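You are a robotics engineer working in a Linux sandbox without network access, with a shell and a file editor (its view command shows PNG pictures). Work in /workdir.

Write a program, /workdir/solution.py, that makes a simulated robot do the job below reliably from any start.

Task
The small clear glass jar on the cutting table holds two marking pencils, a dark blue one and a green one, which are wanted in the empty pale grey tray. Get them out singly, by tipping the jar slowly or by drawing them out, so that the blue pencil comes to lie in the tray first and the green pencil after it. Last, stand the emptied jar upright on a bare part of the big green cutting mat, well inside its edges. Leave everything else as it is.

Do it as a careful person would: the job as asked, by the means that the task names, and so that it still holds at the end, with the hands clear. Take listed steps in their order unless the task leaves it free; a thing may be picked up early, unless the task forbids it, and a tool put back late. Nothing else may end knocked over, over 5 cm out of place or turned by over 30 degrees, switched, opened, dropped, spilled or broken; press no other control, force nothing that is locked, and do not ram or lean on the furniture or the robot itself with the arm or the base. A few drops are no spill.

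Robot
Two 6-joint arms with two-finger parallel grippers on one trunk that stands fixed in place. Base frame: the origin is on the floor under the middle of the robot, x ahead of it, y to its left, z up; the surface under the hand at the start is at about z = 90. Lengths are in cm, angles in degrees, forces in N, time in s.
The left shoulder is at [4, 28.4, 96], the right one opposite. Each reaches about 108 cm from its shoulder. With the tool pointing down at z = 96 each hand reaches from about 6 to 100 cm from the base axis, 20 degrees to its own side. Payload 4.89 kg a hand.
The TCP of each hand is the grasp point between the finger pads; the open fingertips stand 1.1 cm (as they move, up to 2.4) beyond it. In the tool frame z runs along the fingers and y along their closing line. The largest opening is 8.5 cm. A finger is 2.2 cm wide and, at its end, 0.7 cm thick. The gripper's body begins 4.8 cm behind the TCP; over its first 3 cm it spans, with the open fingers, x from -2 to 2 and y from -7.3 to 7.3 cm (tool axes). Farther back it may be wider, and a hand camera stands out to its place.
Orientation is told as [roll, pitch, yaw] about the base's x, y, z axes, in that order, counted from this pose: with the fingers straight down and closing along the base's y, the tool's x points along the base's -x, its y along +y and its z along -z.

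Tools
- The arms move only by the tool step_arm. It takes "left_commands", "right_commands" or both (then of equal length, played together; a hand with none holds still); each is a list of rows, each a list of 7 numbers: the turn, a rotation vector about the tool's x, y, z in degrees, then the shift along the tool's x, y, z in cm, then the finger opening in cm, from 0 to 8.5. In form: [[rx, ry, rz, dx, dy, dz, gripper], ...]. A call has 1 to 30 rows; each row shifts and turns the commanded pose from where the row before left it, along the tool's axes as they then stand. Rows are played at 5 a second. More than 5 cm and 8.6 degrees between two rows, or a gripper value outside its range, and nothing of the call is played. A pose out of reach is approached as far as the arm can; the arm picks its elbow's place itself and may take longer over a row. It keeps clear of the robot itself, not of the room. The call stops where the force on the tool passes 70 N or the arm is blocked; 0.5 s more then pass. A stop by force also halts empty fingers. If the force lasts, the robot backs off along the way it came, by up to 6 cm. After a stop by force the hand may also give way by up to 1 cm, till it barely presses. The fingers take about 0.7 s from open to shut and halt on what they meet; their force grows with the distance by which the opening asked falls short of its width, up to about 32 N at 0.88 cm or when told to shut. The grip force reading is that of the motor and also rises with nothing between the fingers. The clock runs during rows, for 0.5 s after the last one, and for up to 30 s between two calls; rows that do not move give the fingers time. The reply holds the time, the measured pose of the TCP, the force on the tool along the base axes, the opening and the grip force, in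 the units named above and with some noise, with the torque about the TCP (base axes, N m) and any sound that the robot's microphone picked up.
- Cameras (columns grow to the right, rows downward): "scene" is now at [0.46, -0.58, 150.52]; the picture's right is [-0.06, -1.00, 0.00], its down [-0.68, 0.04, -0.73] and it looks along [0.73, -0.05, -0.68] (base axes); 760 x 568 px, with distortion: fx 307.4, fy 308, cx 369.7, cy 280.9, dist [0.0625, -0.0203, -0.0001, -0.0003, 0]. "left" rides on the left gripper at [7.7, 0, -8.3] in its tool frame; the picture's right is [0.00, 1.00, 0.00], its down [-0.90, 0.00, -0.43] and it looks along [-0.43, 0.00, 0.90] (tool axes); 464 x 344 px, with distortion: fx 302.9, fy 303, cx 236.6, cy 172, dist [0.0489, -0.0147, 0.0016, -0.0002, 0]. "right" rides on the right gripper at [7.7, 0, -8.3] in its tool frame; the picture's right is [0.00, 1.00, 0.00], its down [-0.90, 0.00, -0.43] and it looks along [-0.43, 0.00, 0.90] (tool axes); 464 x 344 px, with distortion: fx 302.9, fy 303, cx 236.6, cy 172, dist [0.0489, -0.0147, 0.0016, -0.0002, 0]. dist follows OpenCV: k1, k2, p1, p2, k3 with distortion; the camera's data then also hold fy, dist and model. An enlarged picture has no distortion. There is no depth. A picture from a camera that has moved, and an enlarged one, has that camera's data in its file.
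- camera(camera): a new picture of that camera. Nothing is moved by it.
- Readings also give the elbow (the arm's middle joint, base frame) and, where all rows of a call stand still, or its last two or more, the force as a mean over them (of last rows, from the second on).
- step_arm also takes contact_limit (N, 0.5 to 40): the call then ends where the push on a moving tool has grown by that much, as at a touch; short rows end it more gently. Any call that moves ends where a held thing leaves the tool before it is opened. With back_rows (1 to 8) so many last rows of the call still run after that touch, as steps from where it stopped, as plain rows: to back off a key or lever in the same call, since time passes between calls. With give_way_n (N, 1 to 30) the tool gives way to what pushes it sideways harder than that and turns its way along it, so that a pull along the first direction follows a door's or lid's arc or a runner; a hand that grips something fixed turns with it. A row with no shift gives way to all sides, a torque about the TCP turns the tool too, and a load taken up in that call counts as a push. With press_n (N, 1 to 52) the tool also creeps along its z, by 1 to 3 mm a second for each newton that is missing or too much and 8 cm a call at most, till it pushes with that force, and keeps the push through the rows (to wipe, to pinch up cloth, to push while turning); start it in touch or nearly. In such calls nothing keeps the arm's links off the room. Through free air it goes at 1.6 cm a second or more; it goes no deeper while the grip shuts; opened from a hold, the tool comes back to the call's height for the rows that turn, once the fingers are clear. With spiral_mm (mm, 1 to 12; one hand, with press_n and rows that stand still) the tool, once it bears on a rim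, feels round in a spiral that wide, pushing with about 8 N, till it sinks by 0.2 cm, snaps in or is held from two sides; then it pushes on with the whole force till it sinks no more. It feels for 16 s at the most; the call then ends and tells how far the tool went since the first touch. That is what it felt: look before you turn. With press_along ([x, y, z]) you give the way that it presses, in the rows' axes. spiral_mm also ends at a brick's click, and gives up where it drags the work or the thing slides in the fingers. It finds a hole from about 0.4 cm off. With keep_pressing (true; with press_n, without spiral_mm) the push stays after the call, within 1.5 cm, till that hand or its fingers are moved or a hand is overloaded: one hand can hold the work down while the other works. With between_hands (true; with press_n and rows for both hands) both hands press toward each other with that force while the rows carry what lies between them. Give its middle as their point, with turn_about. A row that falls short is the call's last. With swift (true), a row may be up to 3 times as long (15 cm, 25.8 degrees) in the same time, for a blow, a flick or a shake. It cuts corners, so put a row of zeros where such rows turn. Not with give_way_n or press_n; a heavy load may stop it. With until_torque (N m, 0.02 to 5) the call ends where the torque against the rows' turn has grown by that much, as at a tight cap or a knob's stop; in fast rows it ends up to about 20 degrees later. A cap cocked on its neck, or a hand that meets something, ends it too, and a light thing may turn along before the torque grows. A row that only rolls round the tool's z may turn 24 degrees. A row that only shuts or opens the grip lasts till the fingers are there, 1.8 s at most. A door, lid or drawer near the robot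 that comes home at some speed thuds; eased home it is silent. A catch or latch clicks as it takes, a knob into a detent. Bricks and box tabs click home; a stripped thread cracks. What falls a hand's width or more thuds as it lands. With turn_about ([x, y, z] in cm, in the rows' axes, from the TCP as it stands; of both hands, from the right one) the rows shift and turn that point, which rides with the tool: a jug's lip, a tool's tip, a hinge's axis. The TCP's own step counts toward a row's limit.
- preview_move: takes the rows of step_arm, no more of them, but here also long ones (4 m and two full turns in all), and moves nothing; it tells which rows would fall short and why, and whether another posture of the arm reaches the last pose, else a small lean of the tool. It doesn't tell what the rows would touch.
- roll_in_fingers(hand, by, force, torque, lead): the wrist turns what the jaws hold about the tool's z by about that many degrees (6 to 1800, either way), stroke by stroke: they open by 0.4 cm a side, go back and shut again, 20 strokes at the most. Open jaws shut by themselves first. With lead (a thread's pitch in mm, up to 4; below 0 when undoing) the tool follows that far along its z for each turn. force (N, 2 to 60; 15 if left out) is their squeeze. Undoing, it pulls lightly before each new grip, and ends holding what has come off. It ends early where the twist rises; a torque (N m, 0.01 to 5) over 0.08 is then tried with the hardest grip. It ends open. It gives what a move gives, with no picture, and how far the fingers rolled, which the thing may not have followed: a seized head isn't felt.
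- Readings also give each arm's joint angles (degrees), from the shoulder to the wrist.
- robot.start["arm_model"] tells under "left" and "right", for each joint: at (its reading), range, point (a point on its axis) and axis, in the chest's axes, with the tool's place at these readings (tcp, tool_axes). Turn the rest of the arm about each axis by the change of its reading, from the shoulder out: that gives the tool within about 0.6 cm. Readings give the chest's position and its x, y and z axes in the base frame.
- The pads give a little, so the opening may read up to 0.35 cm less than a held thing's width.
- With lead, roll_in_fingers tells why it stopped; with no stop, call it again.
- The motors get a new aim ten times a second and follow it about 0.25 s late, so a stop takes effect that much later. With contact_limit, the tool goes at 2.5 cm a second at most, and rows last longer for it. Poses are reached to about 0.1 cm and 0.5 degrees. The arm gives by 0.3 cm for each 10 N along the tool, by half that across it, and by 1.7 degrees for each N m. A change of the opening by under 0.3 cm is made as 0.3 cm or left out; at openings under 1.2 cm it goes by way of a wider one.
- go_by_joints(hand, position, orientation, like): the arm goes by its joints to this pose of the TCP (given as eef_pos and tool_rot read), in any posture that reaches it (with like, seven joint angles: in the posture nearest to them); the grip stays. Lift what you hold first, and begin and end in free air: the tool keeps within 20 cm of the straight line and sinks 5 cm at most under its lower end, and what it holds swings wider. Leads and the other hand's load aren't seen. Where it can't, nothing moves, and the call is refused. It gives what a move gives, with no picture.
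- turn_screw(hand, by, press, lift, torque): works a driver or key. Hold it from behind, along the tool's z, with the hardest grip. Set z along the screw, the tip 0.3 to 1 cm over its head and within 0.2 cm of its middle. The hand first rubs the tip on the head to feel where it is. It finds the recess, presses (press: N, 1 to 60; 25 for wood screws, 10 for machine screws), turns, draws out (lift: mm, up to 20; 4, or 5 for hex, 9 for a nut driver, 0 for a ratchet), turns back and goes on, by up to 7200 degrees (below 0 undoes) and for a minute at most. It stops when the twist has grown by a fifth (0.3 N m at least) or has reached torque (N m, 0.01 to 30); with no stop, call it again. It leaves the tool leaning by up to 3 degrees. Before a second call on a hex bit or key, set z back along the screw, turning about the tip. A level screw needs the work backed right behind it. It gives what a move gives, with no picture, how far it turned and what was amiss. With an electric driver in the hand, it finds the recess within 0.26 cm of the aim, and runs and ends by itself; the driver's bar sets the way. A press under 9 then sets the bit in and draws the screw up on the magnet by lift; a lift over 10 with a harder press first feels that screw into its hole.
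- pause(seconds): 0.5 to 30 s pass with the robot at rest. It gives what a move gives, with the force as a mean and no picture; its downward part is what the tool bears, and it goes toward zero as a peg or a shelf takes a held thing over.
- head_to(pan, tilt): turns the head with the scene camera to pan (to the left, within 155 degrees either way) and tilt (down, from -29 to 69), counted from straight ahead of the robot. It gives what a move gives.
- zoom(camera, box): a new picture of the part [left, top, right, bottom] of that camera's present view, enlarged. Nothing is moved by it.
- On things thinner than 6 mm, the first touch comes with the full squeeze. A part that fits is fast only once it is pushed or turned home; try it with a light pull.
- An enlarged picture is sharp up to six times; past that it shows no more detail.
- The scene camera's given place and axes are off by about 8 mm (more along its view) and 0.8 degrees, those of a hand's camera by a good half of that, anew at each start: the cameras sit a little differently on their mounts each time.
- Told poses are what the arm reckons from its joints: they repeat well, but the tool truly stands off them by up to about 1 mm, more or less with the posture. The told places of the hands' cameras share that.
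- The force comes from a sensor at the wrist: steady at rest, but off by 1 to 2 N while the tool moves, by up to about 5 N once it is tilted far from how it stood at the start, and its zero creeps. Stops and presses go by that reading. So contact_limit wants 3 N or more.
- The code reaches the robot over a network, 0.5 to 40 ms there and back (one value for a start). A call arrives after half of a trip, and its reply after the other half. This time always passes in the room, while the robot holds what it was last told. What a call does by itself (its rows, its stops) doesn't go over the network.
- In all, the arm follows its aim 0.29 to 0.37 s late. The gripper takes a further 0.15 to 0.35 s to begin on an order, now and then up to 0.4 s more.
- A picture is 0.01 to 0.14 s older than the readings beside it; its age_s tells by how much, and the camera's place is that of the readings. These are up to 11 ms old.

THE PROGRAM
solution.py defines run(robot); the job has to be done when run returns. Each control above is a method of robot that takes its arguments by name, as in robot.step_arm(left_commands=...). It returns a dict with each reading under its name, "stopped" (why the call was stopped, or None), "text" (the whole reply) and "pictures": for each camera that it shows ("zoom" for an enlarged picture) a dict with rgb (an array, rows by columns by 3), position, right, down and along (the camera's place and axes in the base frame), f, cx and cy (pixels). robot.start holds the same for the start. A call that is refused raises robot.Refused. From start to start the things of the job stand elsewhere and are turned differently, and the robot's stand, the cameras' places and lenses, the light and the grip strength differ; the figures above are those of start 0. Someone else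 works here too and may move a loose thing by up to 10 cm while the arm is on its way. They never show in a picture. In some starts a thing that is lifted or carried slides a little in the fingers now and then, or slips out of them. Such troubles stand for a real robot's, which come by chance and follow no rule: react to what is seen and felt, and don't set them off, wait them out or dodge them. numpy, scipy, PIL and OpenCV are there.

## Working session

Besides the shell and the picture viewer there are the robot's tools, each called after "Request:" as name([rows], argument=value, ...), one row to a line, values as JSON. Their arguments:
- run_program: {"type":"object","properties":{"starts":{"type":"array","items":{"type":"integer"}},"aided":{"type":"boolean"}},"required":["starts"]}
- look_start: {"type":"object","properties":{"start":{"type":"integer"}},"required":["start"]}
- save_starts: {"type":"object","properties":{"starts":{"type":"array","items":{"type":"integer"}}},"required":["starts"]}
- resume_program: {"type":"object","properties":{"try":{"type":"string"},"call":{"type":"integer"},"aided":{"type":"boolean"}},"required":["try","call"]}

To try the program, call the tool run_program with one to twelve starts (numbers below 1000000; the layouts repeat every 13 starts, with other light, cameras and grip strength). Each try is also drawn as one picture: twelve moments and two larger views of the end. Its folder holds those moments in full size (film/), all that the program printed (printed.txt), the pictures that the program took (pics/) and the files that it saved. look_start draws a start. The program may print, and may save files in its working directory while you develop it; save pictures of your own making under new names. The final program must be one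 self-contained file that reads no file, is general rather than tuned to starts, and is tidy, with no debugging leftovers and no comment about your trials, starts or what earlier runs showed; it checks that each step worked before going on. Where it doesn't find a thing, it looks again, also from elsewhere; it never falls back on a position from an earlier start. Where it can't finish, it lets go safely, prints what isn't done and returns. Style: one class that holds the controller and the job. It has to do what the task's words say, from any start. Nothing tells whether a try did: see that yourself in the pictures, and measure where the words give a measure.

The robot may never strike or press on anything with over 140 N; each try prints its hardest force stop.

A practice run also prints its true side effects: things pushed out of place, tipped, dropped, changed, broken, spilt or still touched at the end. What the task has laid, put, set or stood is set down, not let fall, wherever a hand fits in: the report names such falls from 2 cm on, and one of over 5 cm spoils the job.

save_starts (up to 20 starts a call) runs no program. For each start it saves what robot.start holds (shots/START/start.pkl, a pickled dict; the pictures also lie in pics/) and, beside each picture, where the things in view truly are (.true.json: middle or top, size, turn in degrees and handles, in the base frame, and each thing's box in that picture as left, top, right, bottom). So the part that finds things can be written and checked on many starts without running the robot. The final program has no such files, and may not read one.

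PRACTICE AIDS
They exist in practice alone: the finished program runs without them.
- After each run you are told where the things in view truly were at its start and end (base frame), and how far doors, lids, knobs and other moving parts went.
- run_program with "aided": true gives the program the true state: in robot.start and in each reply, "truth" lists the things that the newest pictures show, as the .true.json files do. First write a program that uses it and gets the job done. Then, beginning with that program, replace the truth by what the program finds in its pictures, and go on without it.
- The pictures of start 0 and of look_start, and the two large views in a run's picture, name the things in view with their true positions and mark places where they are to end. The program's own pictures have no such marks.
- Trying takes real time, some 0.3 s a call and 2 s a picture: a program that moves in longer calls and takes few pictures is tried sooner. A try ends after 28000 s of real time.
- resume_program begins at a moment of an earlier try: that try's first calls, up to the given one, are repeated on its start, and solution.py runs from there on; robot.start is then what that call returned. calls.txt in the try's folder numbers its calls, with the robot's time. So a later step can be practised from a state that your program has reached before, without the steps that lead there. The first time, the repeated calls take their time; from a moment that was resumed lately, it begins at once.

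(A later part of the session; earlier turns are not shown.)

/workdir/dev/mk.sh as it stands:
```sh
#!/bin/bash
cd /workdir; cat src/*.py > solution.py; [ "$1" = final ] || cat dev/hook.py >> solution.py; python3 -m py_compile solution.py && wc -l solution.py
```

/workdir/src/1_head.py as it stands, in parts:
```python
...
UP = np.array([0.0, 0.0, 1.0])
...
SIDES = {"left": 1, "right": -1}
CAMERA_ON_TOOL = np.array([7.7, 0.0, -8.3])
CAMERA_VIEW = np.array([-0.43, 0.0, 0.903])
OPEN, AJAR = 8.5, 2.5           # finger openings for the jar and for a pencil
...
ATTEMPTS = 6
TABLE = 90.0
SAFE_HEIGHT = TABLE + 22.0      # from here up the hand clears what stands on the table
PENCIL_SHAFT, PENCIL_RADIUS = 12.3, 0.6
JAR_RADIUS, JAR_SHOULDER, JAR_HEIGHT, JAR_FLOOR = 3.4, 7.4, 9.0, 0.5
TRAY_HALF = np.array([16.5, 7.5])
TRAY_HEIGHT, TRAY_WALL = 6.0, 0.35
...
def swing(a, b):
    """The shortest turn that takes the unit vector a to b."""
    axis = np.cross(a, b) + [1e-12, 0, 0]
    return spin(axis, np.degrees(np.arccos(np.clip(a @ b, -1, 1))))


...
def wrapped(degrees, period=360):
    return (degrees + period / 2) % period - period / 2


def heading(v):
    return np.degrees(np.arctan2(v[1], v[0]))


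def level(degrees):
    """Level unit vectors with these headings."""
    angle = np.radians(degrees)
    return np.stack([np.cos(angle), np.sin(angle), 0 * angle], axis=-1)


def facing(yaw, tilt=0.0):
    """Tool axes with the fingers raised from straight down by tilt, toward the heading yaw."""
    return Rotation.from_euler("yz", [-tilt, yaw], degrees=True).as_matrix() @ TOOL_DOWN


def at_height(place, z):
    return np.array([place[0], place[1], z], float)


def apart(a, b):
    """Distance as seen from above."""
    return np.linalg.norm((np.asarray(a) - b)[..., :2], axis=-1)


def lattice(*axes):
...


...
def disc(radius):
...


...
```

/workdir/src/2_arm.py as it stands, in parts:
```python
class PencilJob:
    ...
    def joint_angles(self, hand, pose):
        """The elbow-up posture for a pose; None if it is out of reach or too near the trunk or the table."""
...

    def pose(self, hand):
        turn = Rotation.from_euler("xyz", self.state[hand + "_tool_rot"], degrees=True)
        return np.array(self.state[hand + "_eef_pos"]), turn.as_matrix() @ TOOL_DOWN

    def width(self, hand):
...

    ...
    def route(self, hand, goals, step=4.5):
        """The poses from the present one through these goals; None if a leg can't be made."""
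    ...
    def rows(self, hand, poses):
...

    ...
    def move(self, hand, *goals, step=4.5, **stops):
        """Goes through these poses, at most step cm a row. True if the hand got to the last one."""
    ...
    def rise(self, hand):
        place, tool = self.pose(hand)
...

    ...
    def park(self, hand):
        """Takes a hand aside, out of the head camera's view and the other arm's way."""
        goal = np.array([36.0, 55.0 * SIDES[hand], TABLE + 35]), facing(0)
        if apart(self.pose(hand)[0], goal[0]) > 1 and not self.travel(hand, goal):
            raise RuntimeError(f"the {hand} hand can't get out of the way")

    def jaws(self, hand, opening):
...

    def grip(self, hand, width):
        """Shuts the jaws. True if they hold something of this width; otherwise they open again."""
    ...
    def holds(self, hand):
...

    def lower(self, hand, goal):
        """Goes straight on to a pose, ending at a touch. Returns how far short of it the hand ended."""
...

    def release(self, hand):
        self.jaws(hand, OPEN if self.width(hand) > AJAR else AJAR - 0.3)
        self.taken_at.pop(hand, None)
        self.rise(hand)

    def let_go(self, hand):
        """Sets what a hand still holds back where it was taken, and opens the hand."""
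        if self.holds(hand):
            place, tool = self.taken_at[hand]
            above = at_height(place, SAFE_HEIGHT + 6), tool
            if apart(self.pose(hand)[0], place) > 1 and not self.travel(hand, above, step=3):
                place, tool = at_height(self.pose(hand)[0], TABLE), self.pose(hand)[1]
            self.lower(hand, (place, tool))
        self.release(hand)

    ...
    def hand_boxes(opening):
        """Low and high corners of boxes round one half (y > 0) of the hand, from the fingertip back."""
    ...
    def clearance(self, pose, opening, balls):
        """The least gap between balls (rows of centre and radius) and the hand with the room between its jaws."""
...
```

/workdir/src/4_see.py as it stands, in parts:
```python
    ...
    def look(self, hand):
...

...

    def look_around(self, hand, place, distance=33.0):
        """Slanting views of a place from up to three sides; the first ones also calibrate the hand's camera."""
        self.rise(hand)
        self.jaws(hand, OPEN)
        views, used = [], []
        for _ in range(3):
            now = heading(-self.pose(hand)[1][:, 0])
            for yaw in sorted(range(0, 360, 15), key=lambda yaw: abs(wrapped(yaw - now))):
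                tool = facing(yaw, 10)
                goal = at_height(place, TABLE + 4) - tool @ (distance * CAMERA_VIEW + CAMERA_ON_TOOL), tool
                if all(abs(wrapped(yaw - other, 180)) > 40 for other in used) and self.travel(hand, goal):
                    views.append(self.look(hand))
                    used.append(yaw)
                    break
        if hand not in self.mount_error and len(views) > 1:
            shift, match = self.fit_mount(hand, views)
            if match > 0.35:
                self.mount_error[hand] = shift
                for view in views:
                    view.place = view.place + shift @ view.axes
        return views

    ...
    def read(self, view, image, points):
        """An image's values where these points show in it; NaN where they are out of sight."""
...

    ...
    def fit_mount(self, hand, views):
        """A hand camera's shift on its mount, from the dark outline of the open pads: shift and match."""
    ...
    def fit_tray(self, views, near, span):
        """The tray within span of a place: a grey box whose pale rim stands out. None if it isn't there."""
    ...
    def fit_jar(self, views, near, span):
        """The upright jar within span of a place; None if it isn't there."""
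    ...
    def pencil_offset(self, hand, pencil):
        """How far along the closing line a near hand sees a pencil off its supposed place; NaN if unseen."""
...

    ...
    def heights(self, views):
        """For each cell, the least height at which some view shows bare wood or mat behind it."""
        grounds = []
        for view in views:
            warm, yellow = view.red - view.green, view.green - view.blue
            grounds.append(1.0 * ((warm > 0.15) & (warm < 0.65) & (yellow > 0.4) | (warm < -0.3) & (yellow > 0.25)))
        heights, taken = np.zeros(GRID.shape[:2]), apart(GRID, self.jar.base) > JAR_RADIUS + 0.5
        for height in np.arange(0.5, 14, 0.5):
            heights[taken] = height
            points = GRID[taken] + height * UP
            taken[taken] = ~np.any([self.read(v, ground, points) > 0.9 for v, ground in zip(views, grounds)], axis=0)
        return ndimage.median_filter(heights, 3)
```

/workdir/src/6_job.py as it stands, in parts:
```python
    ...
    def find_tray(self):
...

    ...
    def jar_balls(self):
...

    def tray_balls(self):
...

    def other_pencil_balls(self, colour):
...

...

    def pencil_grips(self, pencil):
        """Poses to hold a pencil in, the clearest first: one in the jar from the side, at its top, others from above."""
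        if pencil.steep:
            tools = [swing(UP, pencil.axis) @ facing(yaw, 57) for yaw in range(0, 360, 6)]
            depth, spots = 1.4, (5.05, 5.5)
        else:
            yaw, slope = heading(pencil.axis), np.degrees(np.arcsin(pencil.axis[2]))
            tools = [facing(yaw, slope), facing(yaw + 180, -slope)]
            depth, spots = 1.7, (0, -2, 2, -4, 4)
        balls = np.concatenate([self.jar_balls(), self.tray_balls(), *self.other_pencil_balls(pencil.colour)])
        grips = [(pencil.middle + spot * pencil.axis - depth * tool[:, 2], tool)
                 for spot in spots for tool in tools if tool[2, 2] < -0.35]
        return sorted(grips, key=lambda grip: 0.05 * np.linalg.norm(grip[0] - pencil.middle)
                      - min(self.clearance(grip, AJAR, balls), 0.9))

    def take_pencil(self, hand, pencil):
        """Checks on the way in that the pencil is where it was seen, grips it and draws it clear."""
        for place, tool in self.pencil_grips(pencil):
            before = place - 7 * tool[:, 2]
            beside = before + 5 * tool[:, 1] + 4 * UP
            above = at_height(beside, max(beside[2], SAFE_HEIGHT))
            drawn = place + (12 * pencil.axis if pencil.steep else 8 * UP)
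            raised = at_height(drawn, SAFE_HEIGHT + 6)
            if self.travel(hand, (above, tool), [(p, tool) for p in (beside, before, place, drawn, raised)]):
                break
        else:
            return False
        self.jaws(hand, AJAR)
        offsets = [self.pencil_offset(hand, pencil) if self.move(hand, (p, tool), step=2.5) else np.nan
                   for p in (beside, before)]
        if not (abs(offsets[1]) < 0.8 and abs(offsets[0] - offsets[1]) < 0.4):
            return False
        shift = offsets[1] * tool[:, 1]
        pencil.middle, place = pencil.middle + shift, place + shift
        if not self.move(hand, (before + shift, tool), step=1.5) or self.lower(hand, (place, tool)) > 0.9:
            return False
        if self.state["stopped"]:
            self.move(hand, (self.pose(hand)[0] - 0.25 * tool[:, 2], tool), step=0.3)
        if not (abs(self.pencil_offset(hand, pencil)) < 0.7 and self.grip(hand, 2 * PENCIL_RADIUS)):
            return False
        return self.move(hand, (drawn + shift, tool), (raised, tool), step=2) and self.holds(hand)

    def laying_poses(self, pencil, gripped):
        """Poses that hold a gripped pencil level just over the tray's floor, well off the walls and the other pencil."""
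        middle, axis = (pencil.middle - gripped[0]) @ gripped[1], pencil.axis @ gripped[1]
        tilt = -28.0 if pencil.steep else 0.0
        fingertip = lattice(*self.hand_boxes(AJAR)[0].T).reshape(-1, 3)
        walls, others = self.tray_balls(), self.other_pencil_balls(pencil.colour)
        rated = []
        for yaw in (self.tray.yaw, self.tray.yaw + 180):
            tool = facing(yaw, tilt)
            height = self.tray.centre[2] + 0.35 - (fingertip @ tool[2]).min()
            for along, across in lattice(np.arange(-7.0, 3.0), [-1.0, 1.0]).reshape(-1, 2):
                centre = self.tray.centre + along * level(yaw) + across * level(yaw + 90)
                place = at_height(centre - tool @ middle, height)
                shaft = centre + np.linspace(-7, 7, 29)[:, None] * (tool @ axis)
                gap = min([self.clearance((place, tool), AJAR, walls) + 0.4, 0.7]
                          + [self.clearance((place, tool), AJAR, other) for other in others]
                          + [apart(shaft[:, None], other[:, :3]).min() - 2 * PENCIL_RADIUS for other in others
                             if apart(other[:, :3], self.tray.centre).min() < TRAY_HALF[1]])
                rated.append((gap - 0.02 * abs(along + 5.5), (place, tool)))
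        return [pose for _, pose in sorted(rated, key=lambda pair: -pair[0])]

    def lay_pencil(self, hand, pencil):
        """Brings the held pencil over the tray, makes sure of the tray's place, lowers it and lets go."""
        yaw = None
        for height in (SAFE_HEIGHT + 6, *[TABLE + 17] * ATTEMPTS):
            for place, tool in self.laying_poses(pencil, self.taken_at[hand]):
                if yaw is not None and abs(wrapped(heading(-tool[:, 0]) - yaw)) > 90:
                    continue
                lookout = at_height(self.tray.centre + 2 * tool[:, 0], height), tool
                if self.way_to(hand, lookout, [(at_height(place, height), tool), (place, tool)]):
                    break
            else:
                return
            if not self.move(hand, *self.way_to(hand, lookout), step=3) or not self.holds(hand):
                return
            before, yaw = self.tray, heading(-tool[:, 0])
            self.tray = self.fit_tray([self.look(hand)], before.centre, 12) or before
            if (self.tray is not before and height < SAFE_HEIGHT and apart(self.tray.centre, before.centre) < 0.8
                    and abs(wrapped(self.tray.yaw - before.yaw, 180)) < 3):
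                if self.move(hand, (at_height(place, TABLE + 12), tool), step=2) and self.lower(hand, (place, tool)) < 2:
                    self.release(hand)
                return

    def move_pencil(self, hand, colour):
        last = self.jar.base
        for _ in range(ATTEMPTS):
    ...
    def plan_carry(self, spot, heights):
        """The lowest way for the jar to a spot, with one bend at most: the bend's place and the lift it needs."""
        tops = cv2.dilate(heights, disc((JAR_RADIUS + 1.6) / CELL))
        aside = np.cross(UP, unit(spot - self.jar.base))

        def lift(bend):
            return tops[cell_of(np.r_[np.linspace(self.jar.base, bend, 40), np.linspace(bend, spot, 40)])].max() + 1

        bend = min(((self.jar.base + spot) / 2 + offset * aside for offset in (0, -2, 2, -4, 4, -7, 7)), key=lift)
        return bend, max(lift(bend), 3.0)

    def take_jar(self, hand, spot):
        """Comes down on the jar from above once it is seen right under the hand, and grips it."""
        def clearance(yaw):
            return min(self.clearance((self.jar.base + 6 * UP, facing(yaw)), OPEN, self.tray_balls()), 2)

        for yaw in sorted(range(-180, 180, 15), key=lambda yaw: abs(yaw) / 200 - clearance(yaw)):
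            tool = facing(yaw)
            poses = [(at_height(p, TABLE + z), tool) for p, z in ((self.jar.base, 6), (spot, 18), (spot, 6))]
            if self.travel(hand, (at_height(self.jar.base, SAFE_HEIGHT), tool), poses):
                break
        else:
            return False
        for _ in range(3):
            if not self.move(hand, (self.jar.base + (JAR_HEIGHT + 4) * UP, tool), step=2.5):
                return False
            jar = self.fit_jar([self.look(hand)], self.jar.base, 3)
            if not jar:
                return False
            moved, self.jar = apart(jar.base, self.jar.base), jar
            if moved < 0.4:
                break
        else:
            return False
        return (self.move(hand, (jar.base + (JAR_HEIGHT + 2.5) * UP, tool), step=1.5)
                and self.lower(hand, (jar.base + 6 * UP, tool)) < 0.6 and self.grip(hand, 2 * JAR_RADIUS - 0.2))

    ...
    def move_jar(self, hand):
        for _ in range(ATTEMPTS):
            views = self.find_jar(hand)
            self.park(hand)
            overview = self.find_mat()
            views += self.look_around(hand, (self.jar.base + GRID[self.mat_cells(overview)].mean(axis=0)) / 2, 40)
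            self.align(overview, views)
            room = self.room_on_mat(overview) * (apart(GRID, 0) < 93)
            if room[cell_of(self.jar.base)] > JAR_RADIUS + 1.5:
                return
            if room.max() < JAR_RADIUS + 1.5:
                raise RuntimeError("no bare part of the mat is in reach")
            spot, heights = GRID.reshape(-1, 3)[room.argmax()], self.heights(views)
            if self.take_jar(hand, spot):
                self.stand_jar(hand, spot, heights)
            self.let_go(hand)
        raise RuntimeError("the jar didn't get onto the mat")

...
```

View /workdir/dev/a.png

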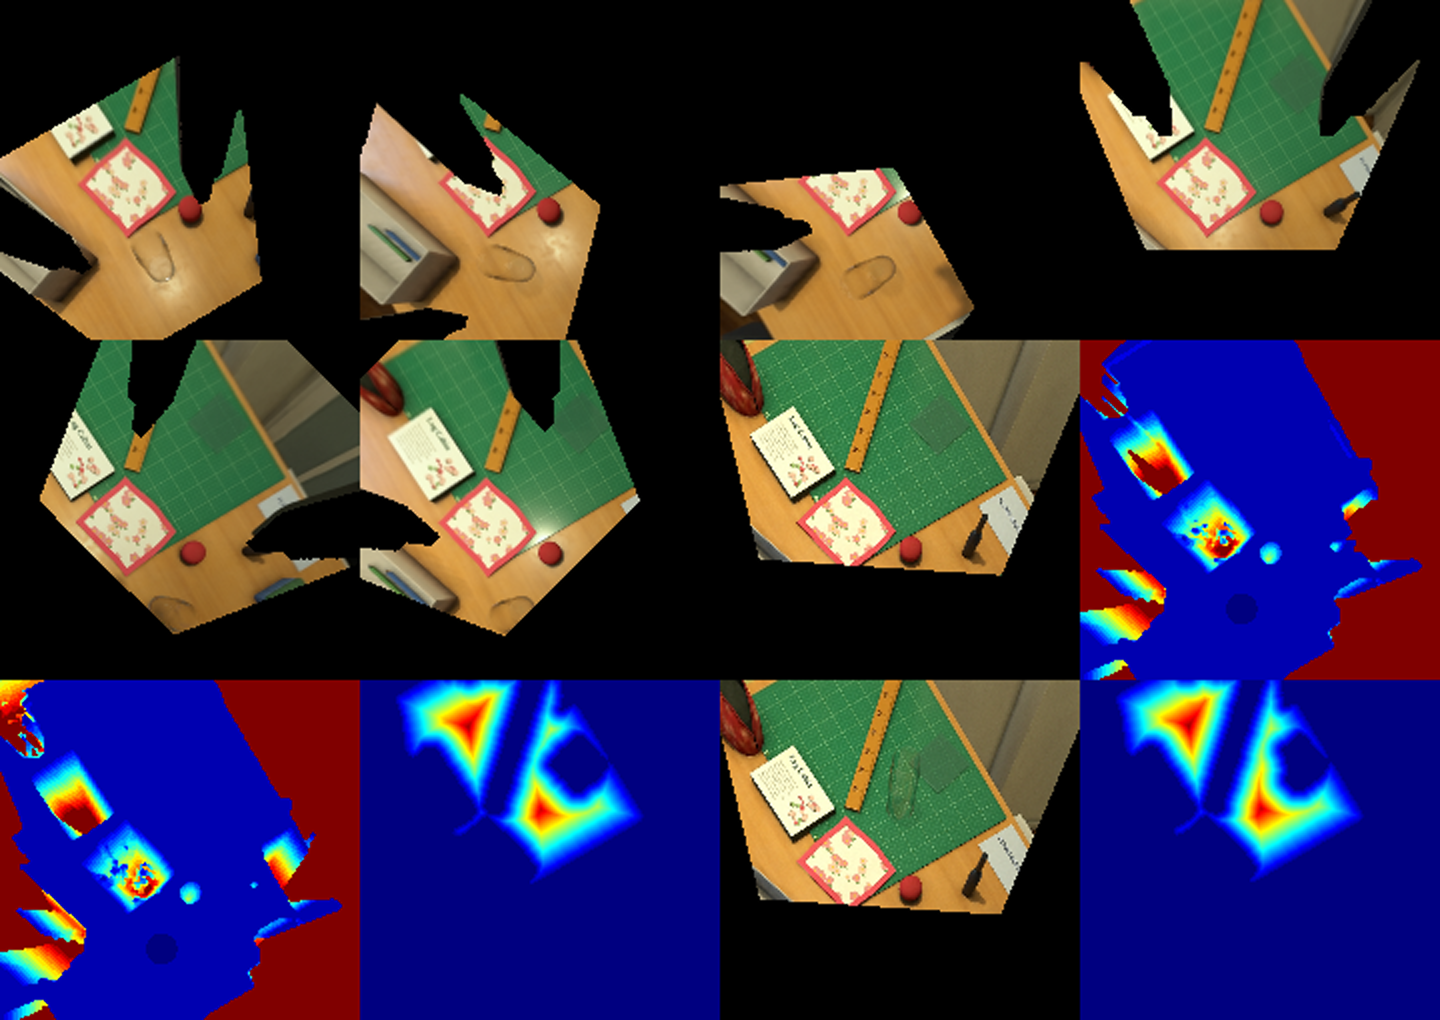

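```bash
cd /workdir; python3 - <<'E'
import re
def sub(path,old,new):
    s=open(path).read(); assert s.count(old)==1,(path,old,s.count(old)); open(path,'w').write(s.replace(old,new))
def method(path,name,new):
    s=open(path).read()
    m=re.search(r'(    @staticmethod\n)?    def %s\(.*?(?=\n    (@staticmethod|def |# ---)|\n\ndef run|\Z)'%name,s,re.S); assert m,name
    open(path,'w').write(s[:m.start()]+new.lstrip('\n')+s[m.end():])
open('dev/ed.py','w').write('''import re
def sub(path,old,new):
    s=open(path).read(); assert s.count(old)==1,(path,old,s.count(old)); open(path,'w').write(s.replace(old,new))
def method(path,name,new):
    s=open(path).read()
    m=re.search(r'(    @staticmethod\\n)?    def %s\\(.*?(?=\\n    (@staticmethod|def |# ---)|\\n\\ndef run|\\Z)'%name,s,re.S); assert m,name
    open(path,'w').write(s[:m.start()]+new.lstrip('\\n')+s[m.end():])
H,A,S,B=('/workdir/src/'+n+'.py' for n in ('1_head','2_arm','4_see','6_job'))
''')
A,S,B='src/2_arm.py','src/4_see.py','src/6_job.py'
sub(A,'''    def pose(self, hand):''','''    def effort(self, hand, pose):
        """The largest turn of a joint from the present posture to that for a pose; infinite if there is none."""
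        angles = self.joint_angles(hand, pose)
        return np.inf if angles is None else np.abs(angles - np.delete(self.state[hand + "_joint angles"], 2)).max()

    def pose(self, hand):''')
method(A,'way_to','''
    def in_reach(self, hand, goals):
        """Whether the arm can go through these poses, by its geometry and by the robot's own preview."""
        poses = all(self.joint_angles(hand, goal) is not None for goal in goals) and self.route(hand, goals)
        if not poses:
            return False
        sample = [poses[i] for i in np.linspace(0, len(poses) - 1, min(len(poses), 31)).astype(int)]
        try:
            return "fall short" not in self.robot.preview_move(**{hand + "_commands": self.rows(hand, sample)})["text"]
        except self.robot.Refused:
            return False
''')
method(A,'travel','''
    def travel(self, hand, plans, step=4.5):
        """Picks the first plan (a list of poses) that is in reach and goes over everything to its first pose.

        Returns that plan; None if there is none, or if the hand didn't get there."""
        midway = np.array([55.0, 20.0 * SIDES[hand], TABLE + 35]), facing(0)
        if self.rise(hand):
            for plan in plans:
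                for detour in ([], [midway]):
                    if self.in_reach(hand, detour + plan):
                        return plan if self.move(hand, *detour, plan[0], step=step) else None
        return None
''')
sub(A,'not self.travel(hand, goal):','not self.travel(hand, [[goal]]):')
method(A,'release','''
    def release(self, hand):
        if self.taken_at.pop(hand, None):
            self.jaws(hand, OPEN if self.width(hand) > AJAR else AJAR - 0.3)
        self.rise(hand)
''')
sub(A,'not self.travel(hand, above, step=3):','not self.travel(hand, [[above]], step=3):')
sub(A,'''"""Sets what a hand still holds back where it was taken, and opens the hand."""''','''"""Sets what a hand still holds back where it was taken, and takes the hand clear."""''')
method(S,'look_around','''
    def look_around(self, hand, place, distance=33.0, tilt=10.0):
        """Slanting views of a place from up to three sides; the first ones also calibrate the hand's camera."""
        self.rise(hand)
        self.jaws(hand, OPEN)
        eye = distance * CAMERA_VIEW + CAMERA_ON_TOOL
        tools = [facing(yaw, tilt) for yaw in range(0, 360, 10)]
        lookouts, views = [(at_height(place, TABLE + 4) - tool @ eye, tool) for tool in tools], []
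        while len(views) < 3:
            if not self.travel(hand, [[pose] for pose in sorted(lookouts, key=lambda pose: self.effort(hand, pose))]):
                break
            views.append(self.look(hand))
            lookouts = [pose for pose in lookouts if abs(pose[1][:, 1] @ self.pose(hand)[1][:, 1]) < 0.7]
        if hand not in self.mount_error and len(views) > 1:
            shift, match = self.fit_mount(hand, views)
            if match > 0.35:
                self.mount_error[hand] = shift
                for view in views:
                    view.place = view.place + shift @ view.axes
        return views
''')
sub(S,'''            grounds.append(1.0 * ((warm > 0.15) & (warm < 0.65) & (yellow > 0.4) | (warm < -0.3) & (yellow > 0.25)))
''','''            wood, mat = (warm > 0.15) & (warm < 0.65) & (yellow > 0.4), (warm < -0.3) & (yellow > 0.25)
            grounds.append(cv2.erode(((wood | mat) & (view.green > 3.9)).astype(np.float32), disc(1)))
''')
method(B,'pencil_grips','''
    def pencil_plans(self, hand, pencil):
        """Ways to take a pencil, the clearest first: one in the jar from the side by its top, a lying one from above."""
        if pencil.steep:
            tools = [swing(UP, pencil.axis) @ facing(yaw, 57) for yaw in range(0, 360, 6)]
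            depth, spots, draw = 1.4, (5.05, 5.5), 12 * pencil.axis
        else:
            yaw, slope = heading(pencil.axis), np.degrees(np.arcsin(pencil.axis[2]))
            tools = [facing(yaw, slope), facing(yaw + 180, -slope)]
            depth, spots, draw = 1.7, (0, -2, 2, -4, 4), 8 * UP
        balls = np.concatenate([self.jar_balls(), self.tray_balls(), *self.other_pencil_balls(pencil.colour)])

        def cost(grip):
            return (0.05 * np.linalg.norm(grip[0] - pencil.middle) + 0.001 * self.effort(hand, grip)
                    - min(self.clearance(grip, AJAR, balls), 0.9))

        for place, tool in sorted(((pencil.middle + spot * pencil.axis - depth * tool[:, 2], tool)
                                   for spot in spots for tool in tools if tool[2, 2] < -0.35), key=cost):
            before = place - 7 * tool[:, 2]
            beside = before + 5 * tool[:, 1] + 4 * UP
            above, raised = at_height(beside, max(beside[2], SAFE_HEIGHT)), at_height(place + draw, CARRY_HEIGHT)
            yield [(point, tool) for point in (above, beside, before, place, place + draw, raised)]
''')
method(B,'take_pencil','''
    def take_pencil(self, hand, pencil):
        """Checks on the way in that the pencil is where it was seen, grips it and draws it clear."""
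        plan = self.travel(hand, self.pencil_plans(hand, pencil))
        if not plan:
            return False
        self.jaws(hand, AJAR)
        aside, ahead = [self.pencil_offset(hand, pencil) if self.move(hand, pose, step=2.5) else np.nan
                        for pose in plan[1:3]]
        if not (abs(ahead) < 0.8 and abs(aside - ahead) < 0.4):
            return False
        tool = plan[0][1]
        pencil.middle = pencil.middle + ahead * tool[:, 1]
        before, grip, *out = [(place + ahead * tool[:, 1], tool) for place, _ in plan[2:]]
        if not self.move(hand, before, step=1.5) or self.lower(hand, grip) > 0.9:
            return False
        if self.state["stopped"]:
            self.move(hand, (self.pose(hand)[0] - 0.25 * tool[:, 2], tool), step=0.3)
        return (abs(self.pencil_offset(hand, pencil)) < 0.7 and self.grip(hand, 2 * PENCIL_RADIUS)
                and self.move(hand, *out, step=2) and self.holds(hand))
''')
method(B,'laying_poses','''
    def laying_poses(self, hand, pencil):
        """Poses that hold the gripped pencil level over the tray's floor, off the walls and the other pencil."""
        gripped = self.taken_at[hand]
        middle, axis = (pencil.middle - gripped[0]) @ gripped[1], pencil.axis @ gripped[1]
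        fingertip = lattice(*self.hand_boxes(AJAR)[0].T).reshape(-1, 3)
        walls, others = self.tray_balls(), self.other_pencil_balls(pencil.colour)
        rated = []
        for yaw in (self.tray.yaw, self.tray.yaw + 180):
            tool = facing(yaw, -28 if pencil.steep else 0)
            height = self.tray.centre[2] + 0.35 - (fingertip @ tool[2]).min()
            for along, across in lattice(np.arange(-7.0, 3.0), [-1.0, 1.0]).reshape(-1, 2):
                centre = self.tray.centre + along * level(yaw) + across * level(yaw + 90)
                pose = at_height(centre - tool @ middle, height), tool
                shaft = centre + np.linspace(-7, 7, 29)[:, None] * (tool @ axis)
                gaps = [0.7, self.clearance(pose, AJAR, walls) + 0.4]
                for other in others:
                    gaps += [self.clearance(pose, AJAR, other),
                             np.linalg.norm(shaft[:, None] - other[:, :3], axis=-1).min() - 2 * PENCIL_RADIUS]
                rated.append((0.02 * abs(along + 5.5) + 0.001 * self.effort(hand, pose) - min(gaps), pose))
        return [pose for _, pose in sorted(rated, key=lambda pair: pair[0])]
''')
method(B,'lay_pencil','''
    def lay_pencil(self, hand, pencil):
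        """Sees the tray from high up and again from near by, and if it has stayed put, lays the pencil in it."""
        near = False
        for _ in range(2 * ATTEMPTS):
            height = TABLE + 17 if near else CARRY_HEIGHT
            plan = self.travel(hand, ([(at_height(self.tray.centre + 2 * tool[:, 0], height), tool),
                                       (at_height(place, TABLE + 12), tool), (place, tool)]
                                      for place, tool in self.laying_poses(hand, pencil)), step=3)
            if not plan or not self.holds(hand):
                return
            before, tray = self.tray, self.fit_tray([self.look(hand)], self.tray.centre, 12)
            if tray:
                self.tray = tray
            elif not near:
                self.park(hand)
                self.find_tray()
            if near and tray and apart(tray.centre, before.centre) < 0.8 and abs(wrapped(tray.yaw - before.yaw, 180)) < 3:
                if self.move(hand, plan[1], step=2) and self.lower(hand, plan[2]) < 2:
                    return self.release(hand)
            if not self.holds(hand):
                return
            near = bool(tray) and not near
''')
method(B,'take_jar','''
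    def take_jar(self, hand, spot):
        """Comes down on the jar from above, seeing twice that it stands right under the hand, and grips it."""
        grips = [(self.jar.base + JAR_GRIP * UP, facing(yaw)) for yaw in range(-180, 180, 15)]
        walls = self.tray_balls()
        grips.sort(key=lambda grip: abs(heading(-grip[1][:, 0])) / 200 - min(self.clearance(grip, OPEN, walls), 2))
        plan = self.travel(hand, ([(at_height(place, SAFE_HEIGHT), tool), (place, tool),
                                   (spot + 18 * UP, tool), (spot + JAR_GRIP * UP, tool)] for place, tool in grips))
        if not plan:
            return False
        tool = plan[0][1]
        for height, tolerance in ((JAR_HEIGHT + 5, 1.0), (JAR_HEIGHT + 2.5, 0.5)):
            if not self.move(hand, (self.jar.base + height * UP, tool), step=2.5):
                return False
            before, jar = self.jar, self.fit_jar([self.look(hand)], self.jar.base, 11)
            if not jar or apart(jar.base, before.base) > tolerance:
                return False
            self.jar = jar
        return self.lower(hand, (jar.base + JAR_GRIP * UP, tool)) < 0.6 and self.grip(hand, 2 * JAR_RADIUS - 0.2)
''')
sub(B,".mean(axis=0)) / 2, 40)",".mean(axis=0)) / 2, 44, 28)")
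sub(B,"max(lift(bend), 3.0)","max(lift(bend), 4.0)")
sub(B,"40)])].max() + 1","40)])].max() + 0.5")
sub('src/1_head.py','''PENCIL_SHAFT,''','''CARRY_HEIGHT = TABLE + 28.0     # and from here up a hanging pencil does
PENCIL_SHAFT,''')
sub('src/1_head.py','''TRAY_HALF =''','''JAR_GRIP = 6.0                  # height of the TCP over the jar's base
TRAY_HALF =''')
sub(A,'at_height(place, SAFE_HEIGHT + 6)','at_height(place, CARRY_HEIGHT)')
E
dev/mk.sh
```

```text
966 solution.py
```

Request:
run_program(starts=[100,101,102,103,104,105,106,107,108,109,110,111], aided=true)

```text
start 100: the program ran to its end; ended at 278 s after 170 calls; force stops 0; side effects: none; picture: runs/008_start100/film.png
truly, at the start (base frame, cm): marking pencil middle [46.7, -0.9, 97.5], turned -72.0 degrees; tea tray middle [49.7, 22.8, 93.0], turned -144.0 degrees; marking pencil middle [44.5, 1.7, 97.5], turned 78.0 degrees; pencil jar middle [45.6, 0.4, 94.5], turned -172.0 degrees; craft mat top [89.9, -8.1, 90.3], turned -150.0 degrees; pincushion middle [56.2, -17.9, 91.6], turned -150.0 degrees; seam glue bottle middle [56.7, -32.6, 94.4], turned -150.0 degrees; sponge middle [45.1, -39.5, 91.6]
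truly, at the end (base frame, cm): marking pencil middle [53.5, 24.8, 90.9], turned -54.0 degrees; tea tray middle [49.7, 22.8, 93.0], turned -144.0 degrees; marking pencil middle [53.5, 24.7, 92.0], turned -55.0 degrees; pencil jar middle [77.2, -15.0, 94.8], turned -172.0 degrees; craft mat top [89.9, -8.1, 90.3], turned -150.0 degrees; sponge middle [45.1, -39.5, 91.6]; seam glue bottle middle [56.7, -32.6, 94.4], turned -150.0 degrees
truly, parts that move: right pedestal top drawer slides from 0 (shut) to 359 (open) mm: 0 at the start, 0 to 0 on the way, 0 at the end
t 278.0 pics 45

start 101: the program ran to its end; ended at 102 s after 62 calls; force stops 0; side effects: none; picture: runs/008_start101/film.png
truly, at the start (base frame, cm): marking pencil middle [38.6, -10.5, 97.5], turned -70.0 degrees; tea tray middle [48.1, 25.1, 93.0], turned -166.0 degrees; marking pencil middle [36.4, -7.9, 97.5], turned 80.0 degrees; pencil jar middle [37.5, -9.2, 94.5], turned -170.0 degrees; craft mat top [89.9, -8.1, 90.3], turned -150.0 degrees; seam glue bottle middle [56.7, -32.6, 94.4], turned -150.0 degrees; pincushion middle [56.2, -17.9, 91.6], turned -150.0 degrees; sponge middle [45.1, -39.5, 91.6]; card template middle [62.7, -44.8, 90.1], turned -149.0 degrees; quilt block middle [63.0, -2.1, 90.4], its own corners [[64.2, 10.7, 90.2], [50.4, -1.9, 90.2], [61.6, -14.4, 90.5], [75.4, -1.8, 90.6]], 100% lying open
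truly, at the end (base frame, cm): marking pencil middle [38.6, -10.5, 97.5], turned -70.0 degrees; tea tray middle [48.1, 25.1, 93.0], turned -166.0 degrees; marking pencil middle [36.4, -7.9, 97.5], turned 80.0 degrees; pencil jar middle [37.5, -9.2, 94.5], turned -170.0 degrees; craft mat top [89.9, -8.1, 90.3], turned -150.0 degrees; sponge middle [45.1, -39.5, 91.6]; seam glue bottle middle [56.7, -32.6, 94.4], turned -150.0 degrees
Stopped: the jar isn't to be seen. Not done: blue pencil into the tray, green pencil into the tray, jar onto the mat.
t 102.4 pics 18

start 102: the program ran to its end; ended at 290 s after 174 calls; force stops 0; side effects: none; picture: runs/008_start102/film.png
truly, at the start (base frame, cm): marking pencil middle [41.8, -7.8, 97.5], turned -36.0 degrees; tea tray middle [46.8, 19.1, 93.0], turned 134.0 degrees; marking pencil middle [38.6, -6.8, 97.5], turned 114.0 degrees; pencil jar middle [40.2, -7.3, 94.5], turned -136.0 degrees; craft mat top [89.9, -8.1, 90.3], turned -150.0 degrees; seam glue bottle middle [56.7, -32.6, 94.4], turned -150.0 degrees; pincushion middle [56.2, -17.9, 91.6], turned -150.0 degrees; sponge middle [45.1, -39.5, 91.6]; card template middle [62.7, -44.8, 90.1], turned -149.0 degrees; quilt block middle [63.0, -2.1, 90.4], its own corners [[64.2, 10.7, 90.2], [50.4, -1.9, 90.2], [61.6, -14.4, 90.5], [75.4, -1.8, 90.6]], 100% lying open; pattern booklet middle [80.7, 11.5, 90.9], turned -147.0 degrees
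truly, at the end (base frame, cm): marking pencil middle [43.3, 21.9, 90.9], turned 44.0 degrees; tea tray middle [46.8, 19.1, 93.0], turned 134.0 degrees; marking pencil middle [49.3, 17.8, 90.9], turned -137.0 degrees; pencil jar middle [76.9, -15.0, 94.8], turned -137.0 degrees; craft mat top [89.9, -8.1, 90.3], turned -150.0 degrees; sponge middle [45.1, -39.5, 91.6]; seam glue bottle middle [56.7, -32.6, 94.4], turned -150.0 degrees
truly, parts that move: right pedestal top drawer slides from 0 (shut) to 359 (open) mm: 0 at the start, 0 to 0 on the way, 0 at the end
t 289.5 pics 45

start 103: the program ran to its end; ended at 305 s after 205 calls; force stops 0; side effects: none; picture: runs/008_start103/film.png
truly, at the start (base frame, cm): marking pencil middle [43.6, -6.5, 97.5], turned -79.0 degrees; tea tray middle [46.1, 18.3, 93.0], turned -165.0 degrees; marking pencil middle [41.8, -3.6, 97.5], turned 71.0 degrees; pencil jar middle [42.7, -5.0, 94.5], turned -179.0 degrees; craft mat top [89.9, -8.1, 90.3], turned -150.0 degrees; pincushion middle [56.2, -17.9, 91.6], turned -150.0 degrees; seam glue bottle middle [56.7, -32.7, 94.4], turned -150.0 degrees; sponge middle [45.1, -39.5, 91.6]
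truly, at the end (base frame, cm): marking pencil middle [50.7, 18.6, 90.9], turned -76.0 degrees; tea tray middle [46.1, 18.3, 93.0], turned -165.0 degrees; marking pencil middle [50.6, 18.6, 92.0], turned 105.0 degrees; pencil jar middle [74.9, -16.0, 94.8], turned -179.0 degrees; craft mat top [89.9, -8.1, 90.3], turned -150.0 degrees; sponge middle [45.1, -39.5, 91.6]; seam glue bottle middle [56.7, -32.7, 94.4], turned -150.0 degrees
truly, parts that move: right pedestal top drawer slides from 0 (shut) to 359 (open) mm: 0 at the start, 0 to 0 on the way, 0 at the end
t 305.5 pics 55

start 104: the program ran to its end; ended at 278 s after 183 calls; force stops 0; side effects: none; picture: runs/008_start104/film.png
truly, at the start (base frame, cm): marking pencil middle [50.7, -11.1, 97.5], turned -50.0 degrees; tea tray middle [54.4, 18.7, 93.0], turned -159.0 degrees; marking pencil middle [47.7, -9.4, 97.5], turned 100.0 degrees; pencil jar middle [49.2, -10.2, 94.5], turned -150.0 degrees; craft mat top [94.9, -13.1, 90.3], turned -150.0 degrees; seam glue bottle middle [61.7, -37.6, 94.4], turned -150.0 degrees; sponge middle [50.1, -44.5, 91.6]; pincushion middle [61.2, -22.9, 91.6], turned -150.0 degrees; card template middle [67.7, -49.8, 90.1], turned -149.0 degrees; quilt block middle [68.0, -7.1, 90.4], its own corners [[69.2, 5.7, 90.2], [55.4, -6.9, 90.2], [66.6, -19.4, 90.5], [80.4, -6.8, 90.6]], 100% lying open
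truly, at the end (base frame, cm): marking pencil middle [55.6, 18.3, 90.9], turned -70.0 degrees; tea tray middle [54.4, 18.7, 93.0], turned -159.0 degrees; marking pencil middle [51.5, 18.9, 90.9], turned 110.0 degrees; pencil jar middle [82.2, -20.5, 94.8], turned -149.0 degrees; craft mat top [94.9, -13.1, 90.3], turned -150.0 degrees; sponge middle [50.1, -44.5, 91.6]; seam glue bottle middle [61.7, -37.6, 94.4], turned -150.0 degrees
t 278.3 pics 49

start 105: the program ran to its end; ended at 279 s after 172 calls; force stops 0; side effects: none; picture: runs/008_start105/film.png
truly, at the start (base frame, cm): marking pencil middle [35.8, -5.2, 97.5], turned 16.0 degrees; tea tray middle [48.9, 21.0, 93.0], turned 55.0 degrees; marking pencil middle [33.0, -7.2, 97.5], turned 166.0 degrees; pencil jar middle [34.4, -6.2, 94.5], turned -84.0 degrees; craft mat top [89.9, -8.1, 90.3], turned -150.0 degrees; pincushion middle [56.2, -17.9, 91.6], turned -150.0 degrees; seam glue bottle middle [56.7, -32.6, 94.4], turned -150.0 degrees; quilt block middle [63.0, -2.1, 90.4], its own corners [[64.2, 10.7, 90.2], [50.4, -1.9, 90.2], [61.6, -14.4, 90.5], [75.4, -1.8, 90.6]], 100% lying open; sponge middle [45.1, -39.5, 91.6]; pattern booklet middle [80.7, 11.5, 90.9], turned -147.0 degrees
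truly, at the end (base frame, cm): marking pencil middle [52.2, 24.4, 90.9], turned -35.0 degrees; tea tray middle [48.9, 21.0, 93.0], turned 55.0 degrees; marking pencil middle [48.4, 22.1, 90.9], turned 146.0 degrees; pencil jar middle [76.9, -16.0, 94.8], turned -84.0 degrees; craft mat top [89.9, -8.1, 90.3], turned -150.0 degrees; sponge middle [45.1, -39.5, 91.6]; seam glue bottle middle [56.7, -32.6, 94.4], turned -150.0 degrees
truly, parts that move: right pedestal top drawer slides from 0 (shut) to 359 (open) mm: 0 at the start, 0 to 0 on the way, 0 at the end
t 279.5 pics 45

start 106: the program ran to its end; ended at 279 s after 170 calls; force stops 0; side effects: none; picture: runs/008_start106/film.png
truly, at the start (base frame, cm): marking pencil middle [45.3, -12.9, 97.5], turned 15.0 degrees; tea tray middle [51.4, 23.0, 93.0], turned 95.0 degrees; marking pencil middle [42.5, -14.8, 97.5], turned 165.0 degrees; pencil jar middle [43.9, -13.8, 94.5], turned -85.0 degrees; craft mat top [89.9, -8.1, 90.3], turned -150.0 degrees; seam glue bottle middle [56.7, -32.7, 94.4], turned -150.0 degrees; sponge middle [45.1, -39.5, 91.6]; pincushion middle [56.2, -17.9, 91.6], turned -150.0 degrees; card template middle [62.7, -44.8, 90.1], turned -149.0 degrees; quilt block middle [63.0, -2.2, 90.4], its own corners [[64.2, 10.7, 90.2], [50.4, -1.9, 90.2], [61.6, -14.4, 90.5], [75.4, -1.8, 90.6]], 100% lying open
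truly, at the end (base frame, cm): marking pencil middle [51.3, 27.5, 90.9], turned -175.0 degrees; tea tray middle [51.4, 23.0, 93.0], turned 95.0 degrees; marking pencil middle [52.8, 27.6, 90.9], turned -178.0 degrees; pencil jar middle [77.4, -16.0, 94.8], turned -85.0 degrees; craft mat top [89.9, -8.1, 90.3], turned -150.0 degrees; sponge middle [45.1, -39.5, 91.6]; seam glue bottle middle [56.7, -32.7, 94.4], turned -150.0 degrees
truly, parts that move: right pedestal top drawer slides from 0 (shut) to 359 (open) mm: 0 at the start, 0 to 0 on the way, 0 at the end
t 279.2 pics 45

start 107: the program ran to its end; ended at 263 s after 170 calls; force stops 0; side effects: none; picture: runs/008_start107/film.png
truly, at the start (base frame, cm): marking pencil middle [44.0, -6.1, 97.5], turned -38.0 degrees; tea tray middle [50.6, 27.7, 93.0], turned -132.0 degrees; marking pencil middle [40.8, -5.1, 97.5], turned 112.0 degrees; pencil jar middle [42.4, -5.6, 94.5], turned -138.0 degrees; craft mat top [89.9, -3.1, 90.3], turned -150.0 degrees; quilt block middle [63.0, 2.8, 90.4], its own corners [[64.2, 15.7, 90.2], [50.4, 3.1, 90.2], [61.6, -9.4, 90.5], [75.4, 3.2, 90.6]], 100% lying open; pincushion middle [56.2, -12.9, 91.6], turned -150.0 degrees; pattern booklet middle [80.7, 16.5, 90.9], turned -147.0 degrees; seam glue bottle middle [56.7, -27.7, 94.4], turned -150.0 degrees; sponge middle [45.1, -34.5, 91.6]
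truly, at the end (base frame, cm): marking pencil middle [53.8, 30.6, 90.9], turned -41.0 degrees; tea tray middle [50.6, 27.7, 93.0], turned -132.0 degrees; marking pencil middle [51.5, 32.6, 90.9], turned -41.0 degrees; pencil jar middle [76.9, -10.5, 94.8], turned -138.0 degrees; craft mat top [89.9, -3.1, 90.3], turned -150.0 degrees; sponge middle [45.1, -34.5, 91.6]
truly, parts that move: right pedestal top drawer slides from 0 (shut) to 359 (open) mm: 0 at the start, 0 to 0 on the way, 0 at the end
t 263.2 pics 45

start 108: the program ran to its end; ended at 283 s after 171 calls; force stops 0; side effects: none; picture: runs/008_start108/film.png
truly, at the start (base frame, cm): marking pencil middle [45.0, -5.1, 97.5], turned -14.0 degrees; tea tray middle [58.8, 22.7, 93.0], turned -93.0 degrees; marking pencil middle [41.6, -5.5, 97.5], turned 136.0 degrees; pencil jar middle [43.3, -5.3, 94.5], turned -114.0 degrees; craft mat top [89.9, -13.1, 90.3], turned -150.0 degrees; pincushion middle [56.2, -22.9, 91.6], turned -150.0 degrees; seam glue bottle middle [56.7, -37.7, 94.4], turned -150.0 degrees; quilt block middle [63.0, -7.2, 90.4], its own corners [[64.2, 5.7, 90.2], [50.4, -6.9, 90.2], [61.6, -19.4, 90.5], [75.4, -6.8, 90.6]], 100% lying open; sponge middle [45.1, -44.5, 91.6]
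truly, at the end (base frame, cm): marking pencil middle [60.1, 26.8, 90.9], turned -3.0 degrees; tea tray middle [58.8, 22.7, 93.0], turned -93.0 degrees; marking pencil middle [60.0, 27.0, 92.0], turned 176.0 degrees; pencil jar middle [77.5, -19.9, 94.8], turned -113.0 degrees; craft mat top [89.9, -13.1, 90.3], turned -150.0 degrees; sponge middle [45.1, -44.5, 91.6]; seam glue bottle middle [56.7, -37.7, 94.4], turned -150.0 degrees; card template middle [62.7, -49.8, 90.1], turned -149.0 degrees
truly, parts that move: right pedestal top drawer slides from 0 (shut) to 359 (open) mm: 0 at the start, 0 to 0 on the way, 0 at the end
t 283.0 pics 45

start 109: the program ran to its end; ended at 279 s after 171 calls; force stops 0; side effects: none; picture: runs/008_start109/film.png
truly, at the start (base frame, cm): marking pencil middle [44.1, -16.4, 97.5], turned 2.0 degrees; tea tray middle [49.6, 16.4, 93.0], turned -80.0 degrees; marking pencil middle [40.9, -17.6, 97.5], turned 152.0 degrees; pencil jar middle [42.5, -17.0, 94.5], turned -98.0 degrees; craft mat top [89.9, -13.1, 90.3], turned -150.0 degrees; seam glue bottle middle [56.7, -37.6, 94.4], turned -150.0 degrees; pincushion middle [56.2, -22.9, 91.6], turned -150.0 degrees; sponge middle [45.1, -44.5, 91.6]; card template middle [62.7, -49.8, 90.1], turned -149.0 degrees; quilt block middle [63.0, -7.1, 90.4], its own corners [[64.2, 5.7, 90.2], [50.4, -6.9, 90.2], [61.6, -19.4, 90.5], [75.4, -6.8, 90.6]], 100% lying open
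truly, at the end (base frame, cm): marking pencil middle [49.9, 21.1, 90.9], turned 11.0 degrees; tea tray middle [49.6, 16.4, 93.0], turned -80.0 degrees; marking pencil middle [49.9, 21.1, 92.0], turned -170.0 degrees; pencil jar middle [76.2, -20.5, 94.8], turned -98.0 degrees; craft mat top [89.9, -13.1, 90.3], turned -150.0 degrees; sponge middle [45.1, -44.5, 91.6]; seam glue bottle middle [56.7, -37.6, 94.4], turned -150.0 degrees; card template middle [62.7, -49.8, 90.1], turned -149.0 degrees
truly, parts that move: right pedestal top drawer slides from 0 (shut) to 359 (open) mm: 0 at the start, 0 to 0 on the way, 0 at the end
t 278.6 pics 45

start 110: the program ran to its end; ended at 283 s after 185 calls; force stops 0; side effects: none; picture: runs/008_start110/film.png
truly, at the start (base frame, cm): marking pencil middle [41.5, -12.7, 97.5], turned -80.0 degrees; tea tray middle [47.1, 12.2, 93.0], turned 14.0 degrees; marking pencil middle [39.7, -9.7, 97.5], turned 70.0 degrees; pencil jar middle [40.6, -11.2, 94.5], turned -180.0 degrees; craft mat top [89.9, -13.1, 90.3], turned -150.0 degrees; seam glue bottle middle [56.7, -37.6, 94.4], turned -150.0 degrees; pincushion middle [56.2, -22.9, 91.6], turned -150.0 degrees; sponge middle [45.1, -44.5, 91.6]; card template middle [62.7, -49.8, 90.1], turned -149.0 degrees; quilt block middle [63.0, -7.1, 90.4], its own corners [[64.2, 5.7, 90.2], [50.4, -6.9, 90.2], [61.6, -19.4, 90.5], [75.4, -6.8, 90.6]], 100% lying open
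truly, at the end (base frame, cm): marking pencil middle [47.5, 11.8, 90.9], turned -78.0 degrees; tea tray middle [47.1, 12.2, 93.0], turned 14.0 degrees; marking pencil middle [45.9, 9.9, 90.9], turned -80.0 degrees; pencil jar middle [77.3, -19.9, 94.8], turned -180.0 degrees; craft mat top [89.9, -13.1, 90.3], turned -150.0 degrees; sponge middle [45.1, -44.5, 91.6]; seam glue bottle middle [56.7, -37.6, 94.4], turned -150.0 degrees; card template middle [62.7, -49.8, 90.1], turned -149.0 degrees
truly, parts that move: right pedestal top drawer slides from 0 (shut) to 359 (open) mm: 0 at the start, 0 to 0 on the way, 0 at the end
t 283.0 pics 49

start 111: the program ran to its end; ended at 281 s after 169 calls; force stops 0; side effects: none; picture: runs/008_start111/film.png
truly, at the start (base frame, cm): marking pencil middle [50.1, -12.5, 97.5], turned -45.0 degrees; tea tray middle [56.2, 22.4, 93.1], turned -77.0 degrees; marking pencil middle [47.1, -11.1, 97.5], turned 105.0 degrees; pencil jar middle [48.6, -11.8, 94.5], turned -145.0 degrees; craft mat top [94.9, -8.1, 90.3], turned -150.0 degrees; seam glue bottle middle [61.7, -32.7, 94.4], turned -150.0 degrees; sponge middle [50.1, -39.5, 91.6]; pincushion middle [61.2, -17.9, 91.6], turned -150.0 degrees; card template middle [67.7, -44.8, 90.1], turned -149.0 degrees
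truly, at the end (base frame, cm): marking pencil middle [56.0, 26.9, 91.0], turned 13.0 degrees; tea tray middle [56.2, 22.3, 93.1], turned -77.0 degrees; marking pencil middle [56.0, 26.8, 92.1], turned -168.0 degrees; pencil jar middle [82.3, -16.0, 94.8], turned -144.0 degrees; craft mat top [94.9, -8.1, 90.3], turned -150.0 degrees; sponge middle [50.1, -39.5, 91.6]
truly, parts that move: right pedestal top drawer slides from 0 (shut) to 359 (open) mm: 0 at the start, 0 to 0 on the way, 0 at the end
t 280.9 pics 44
```

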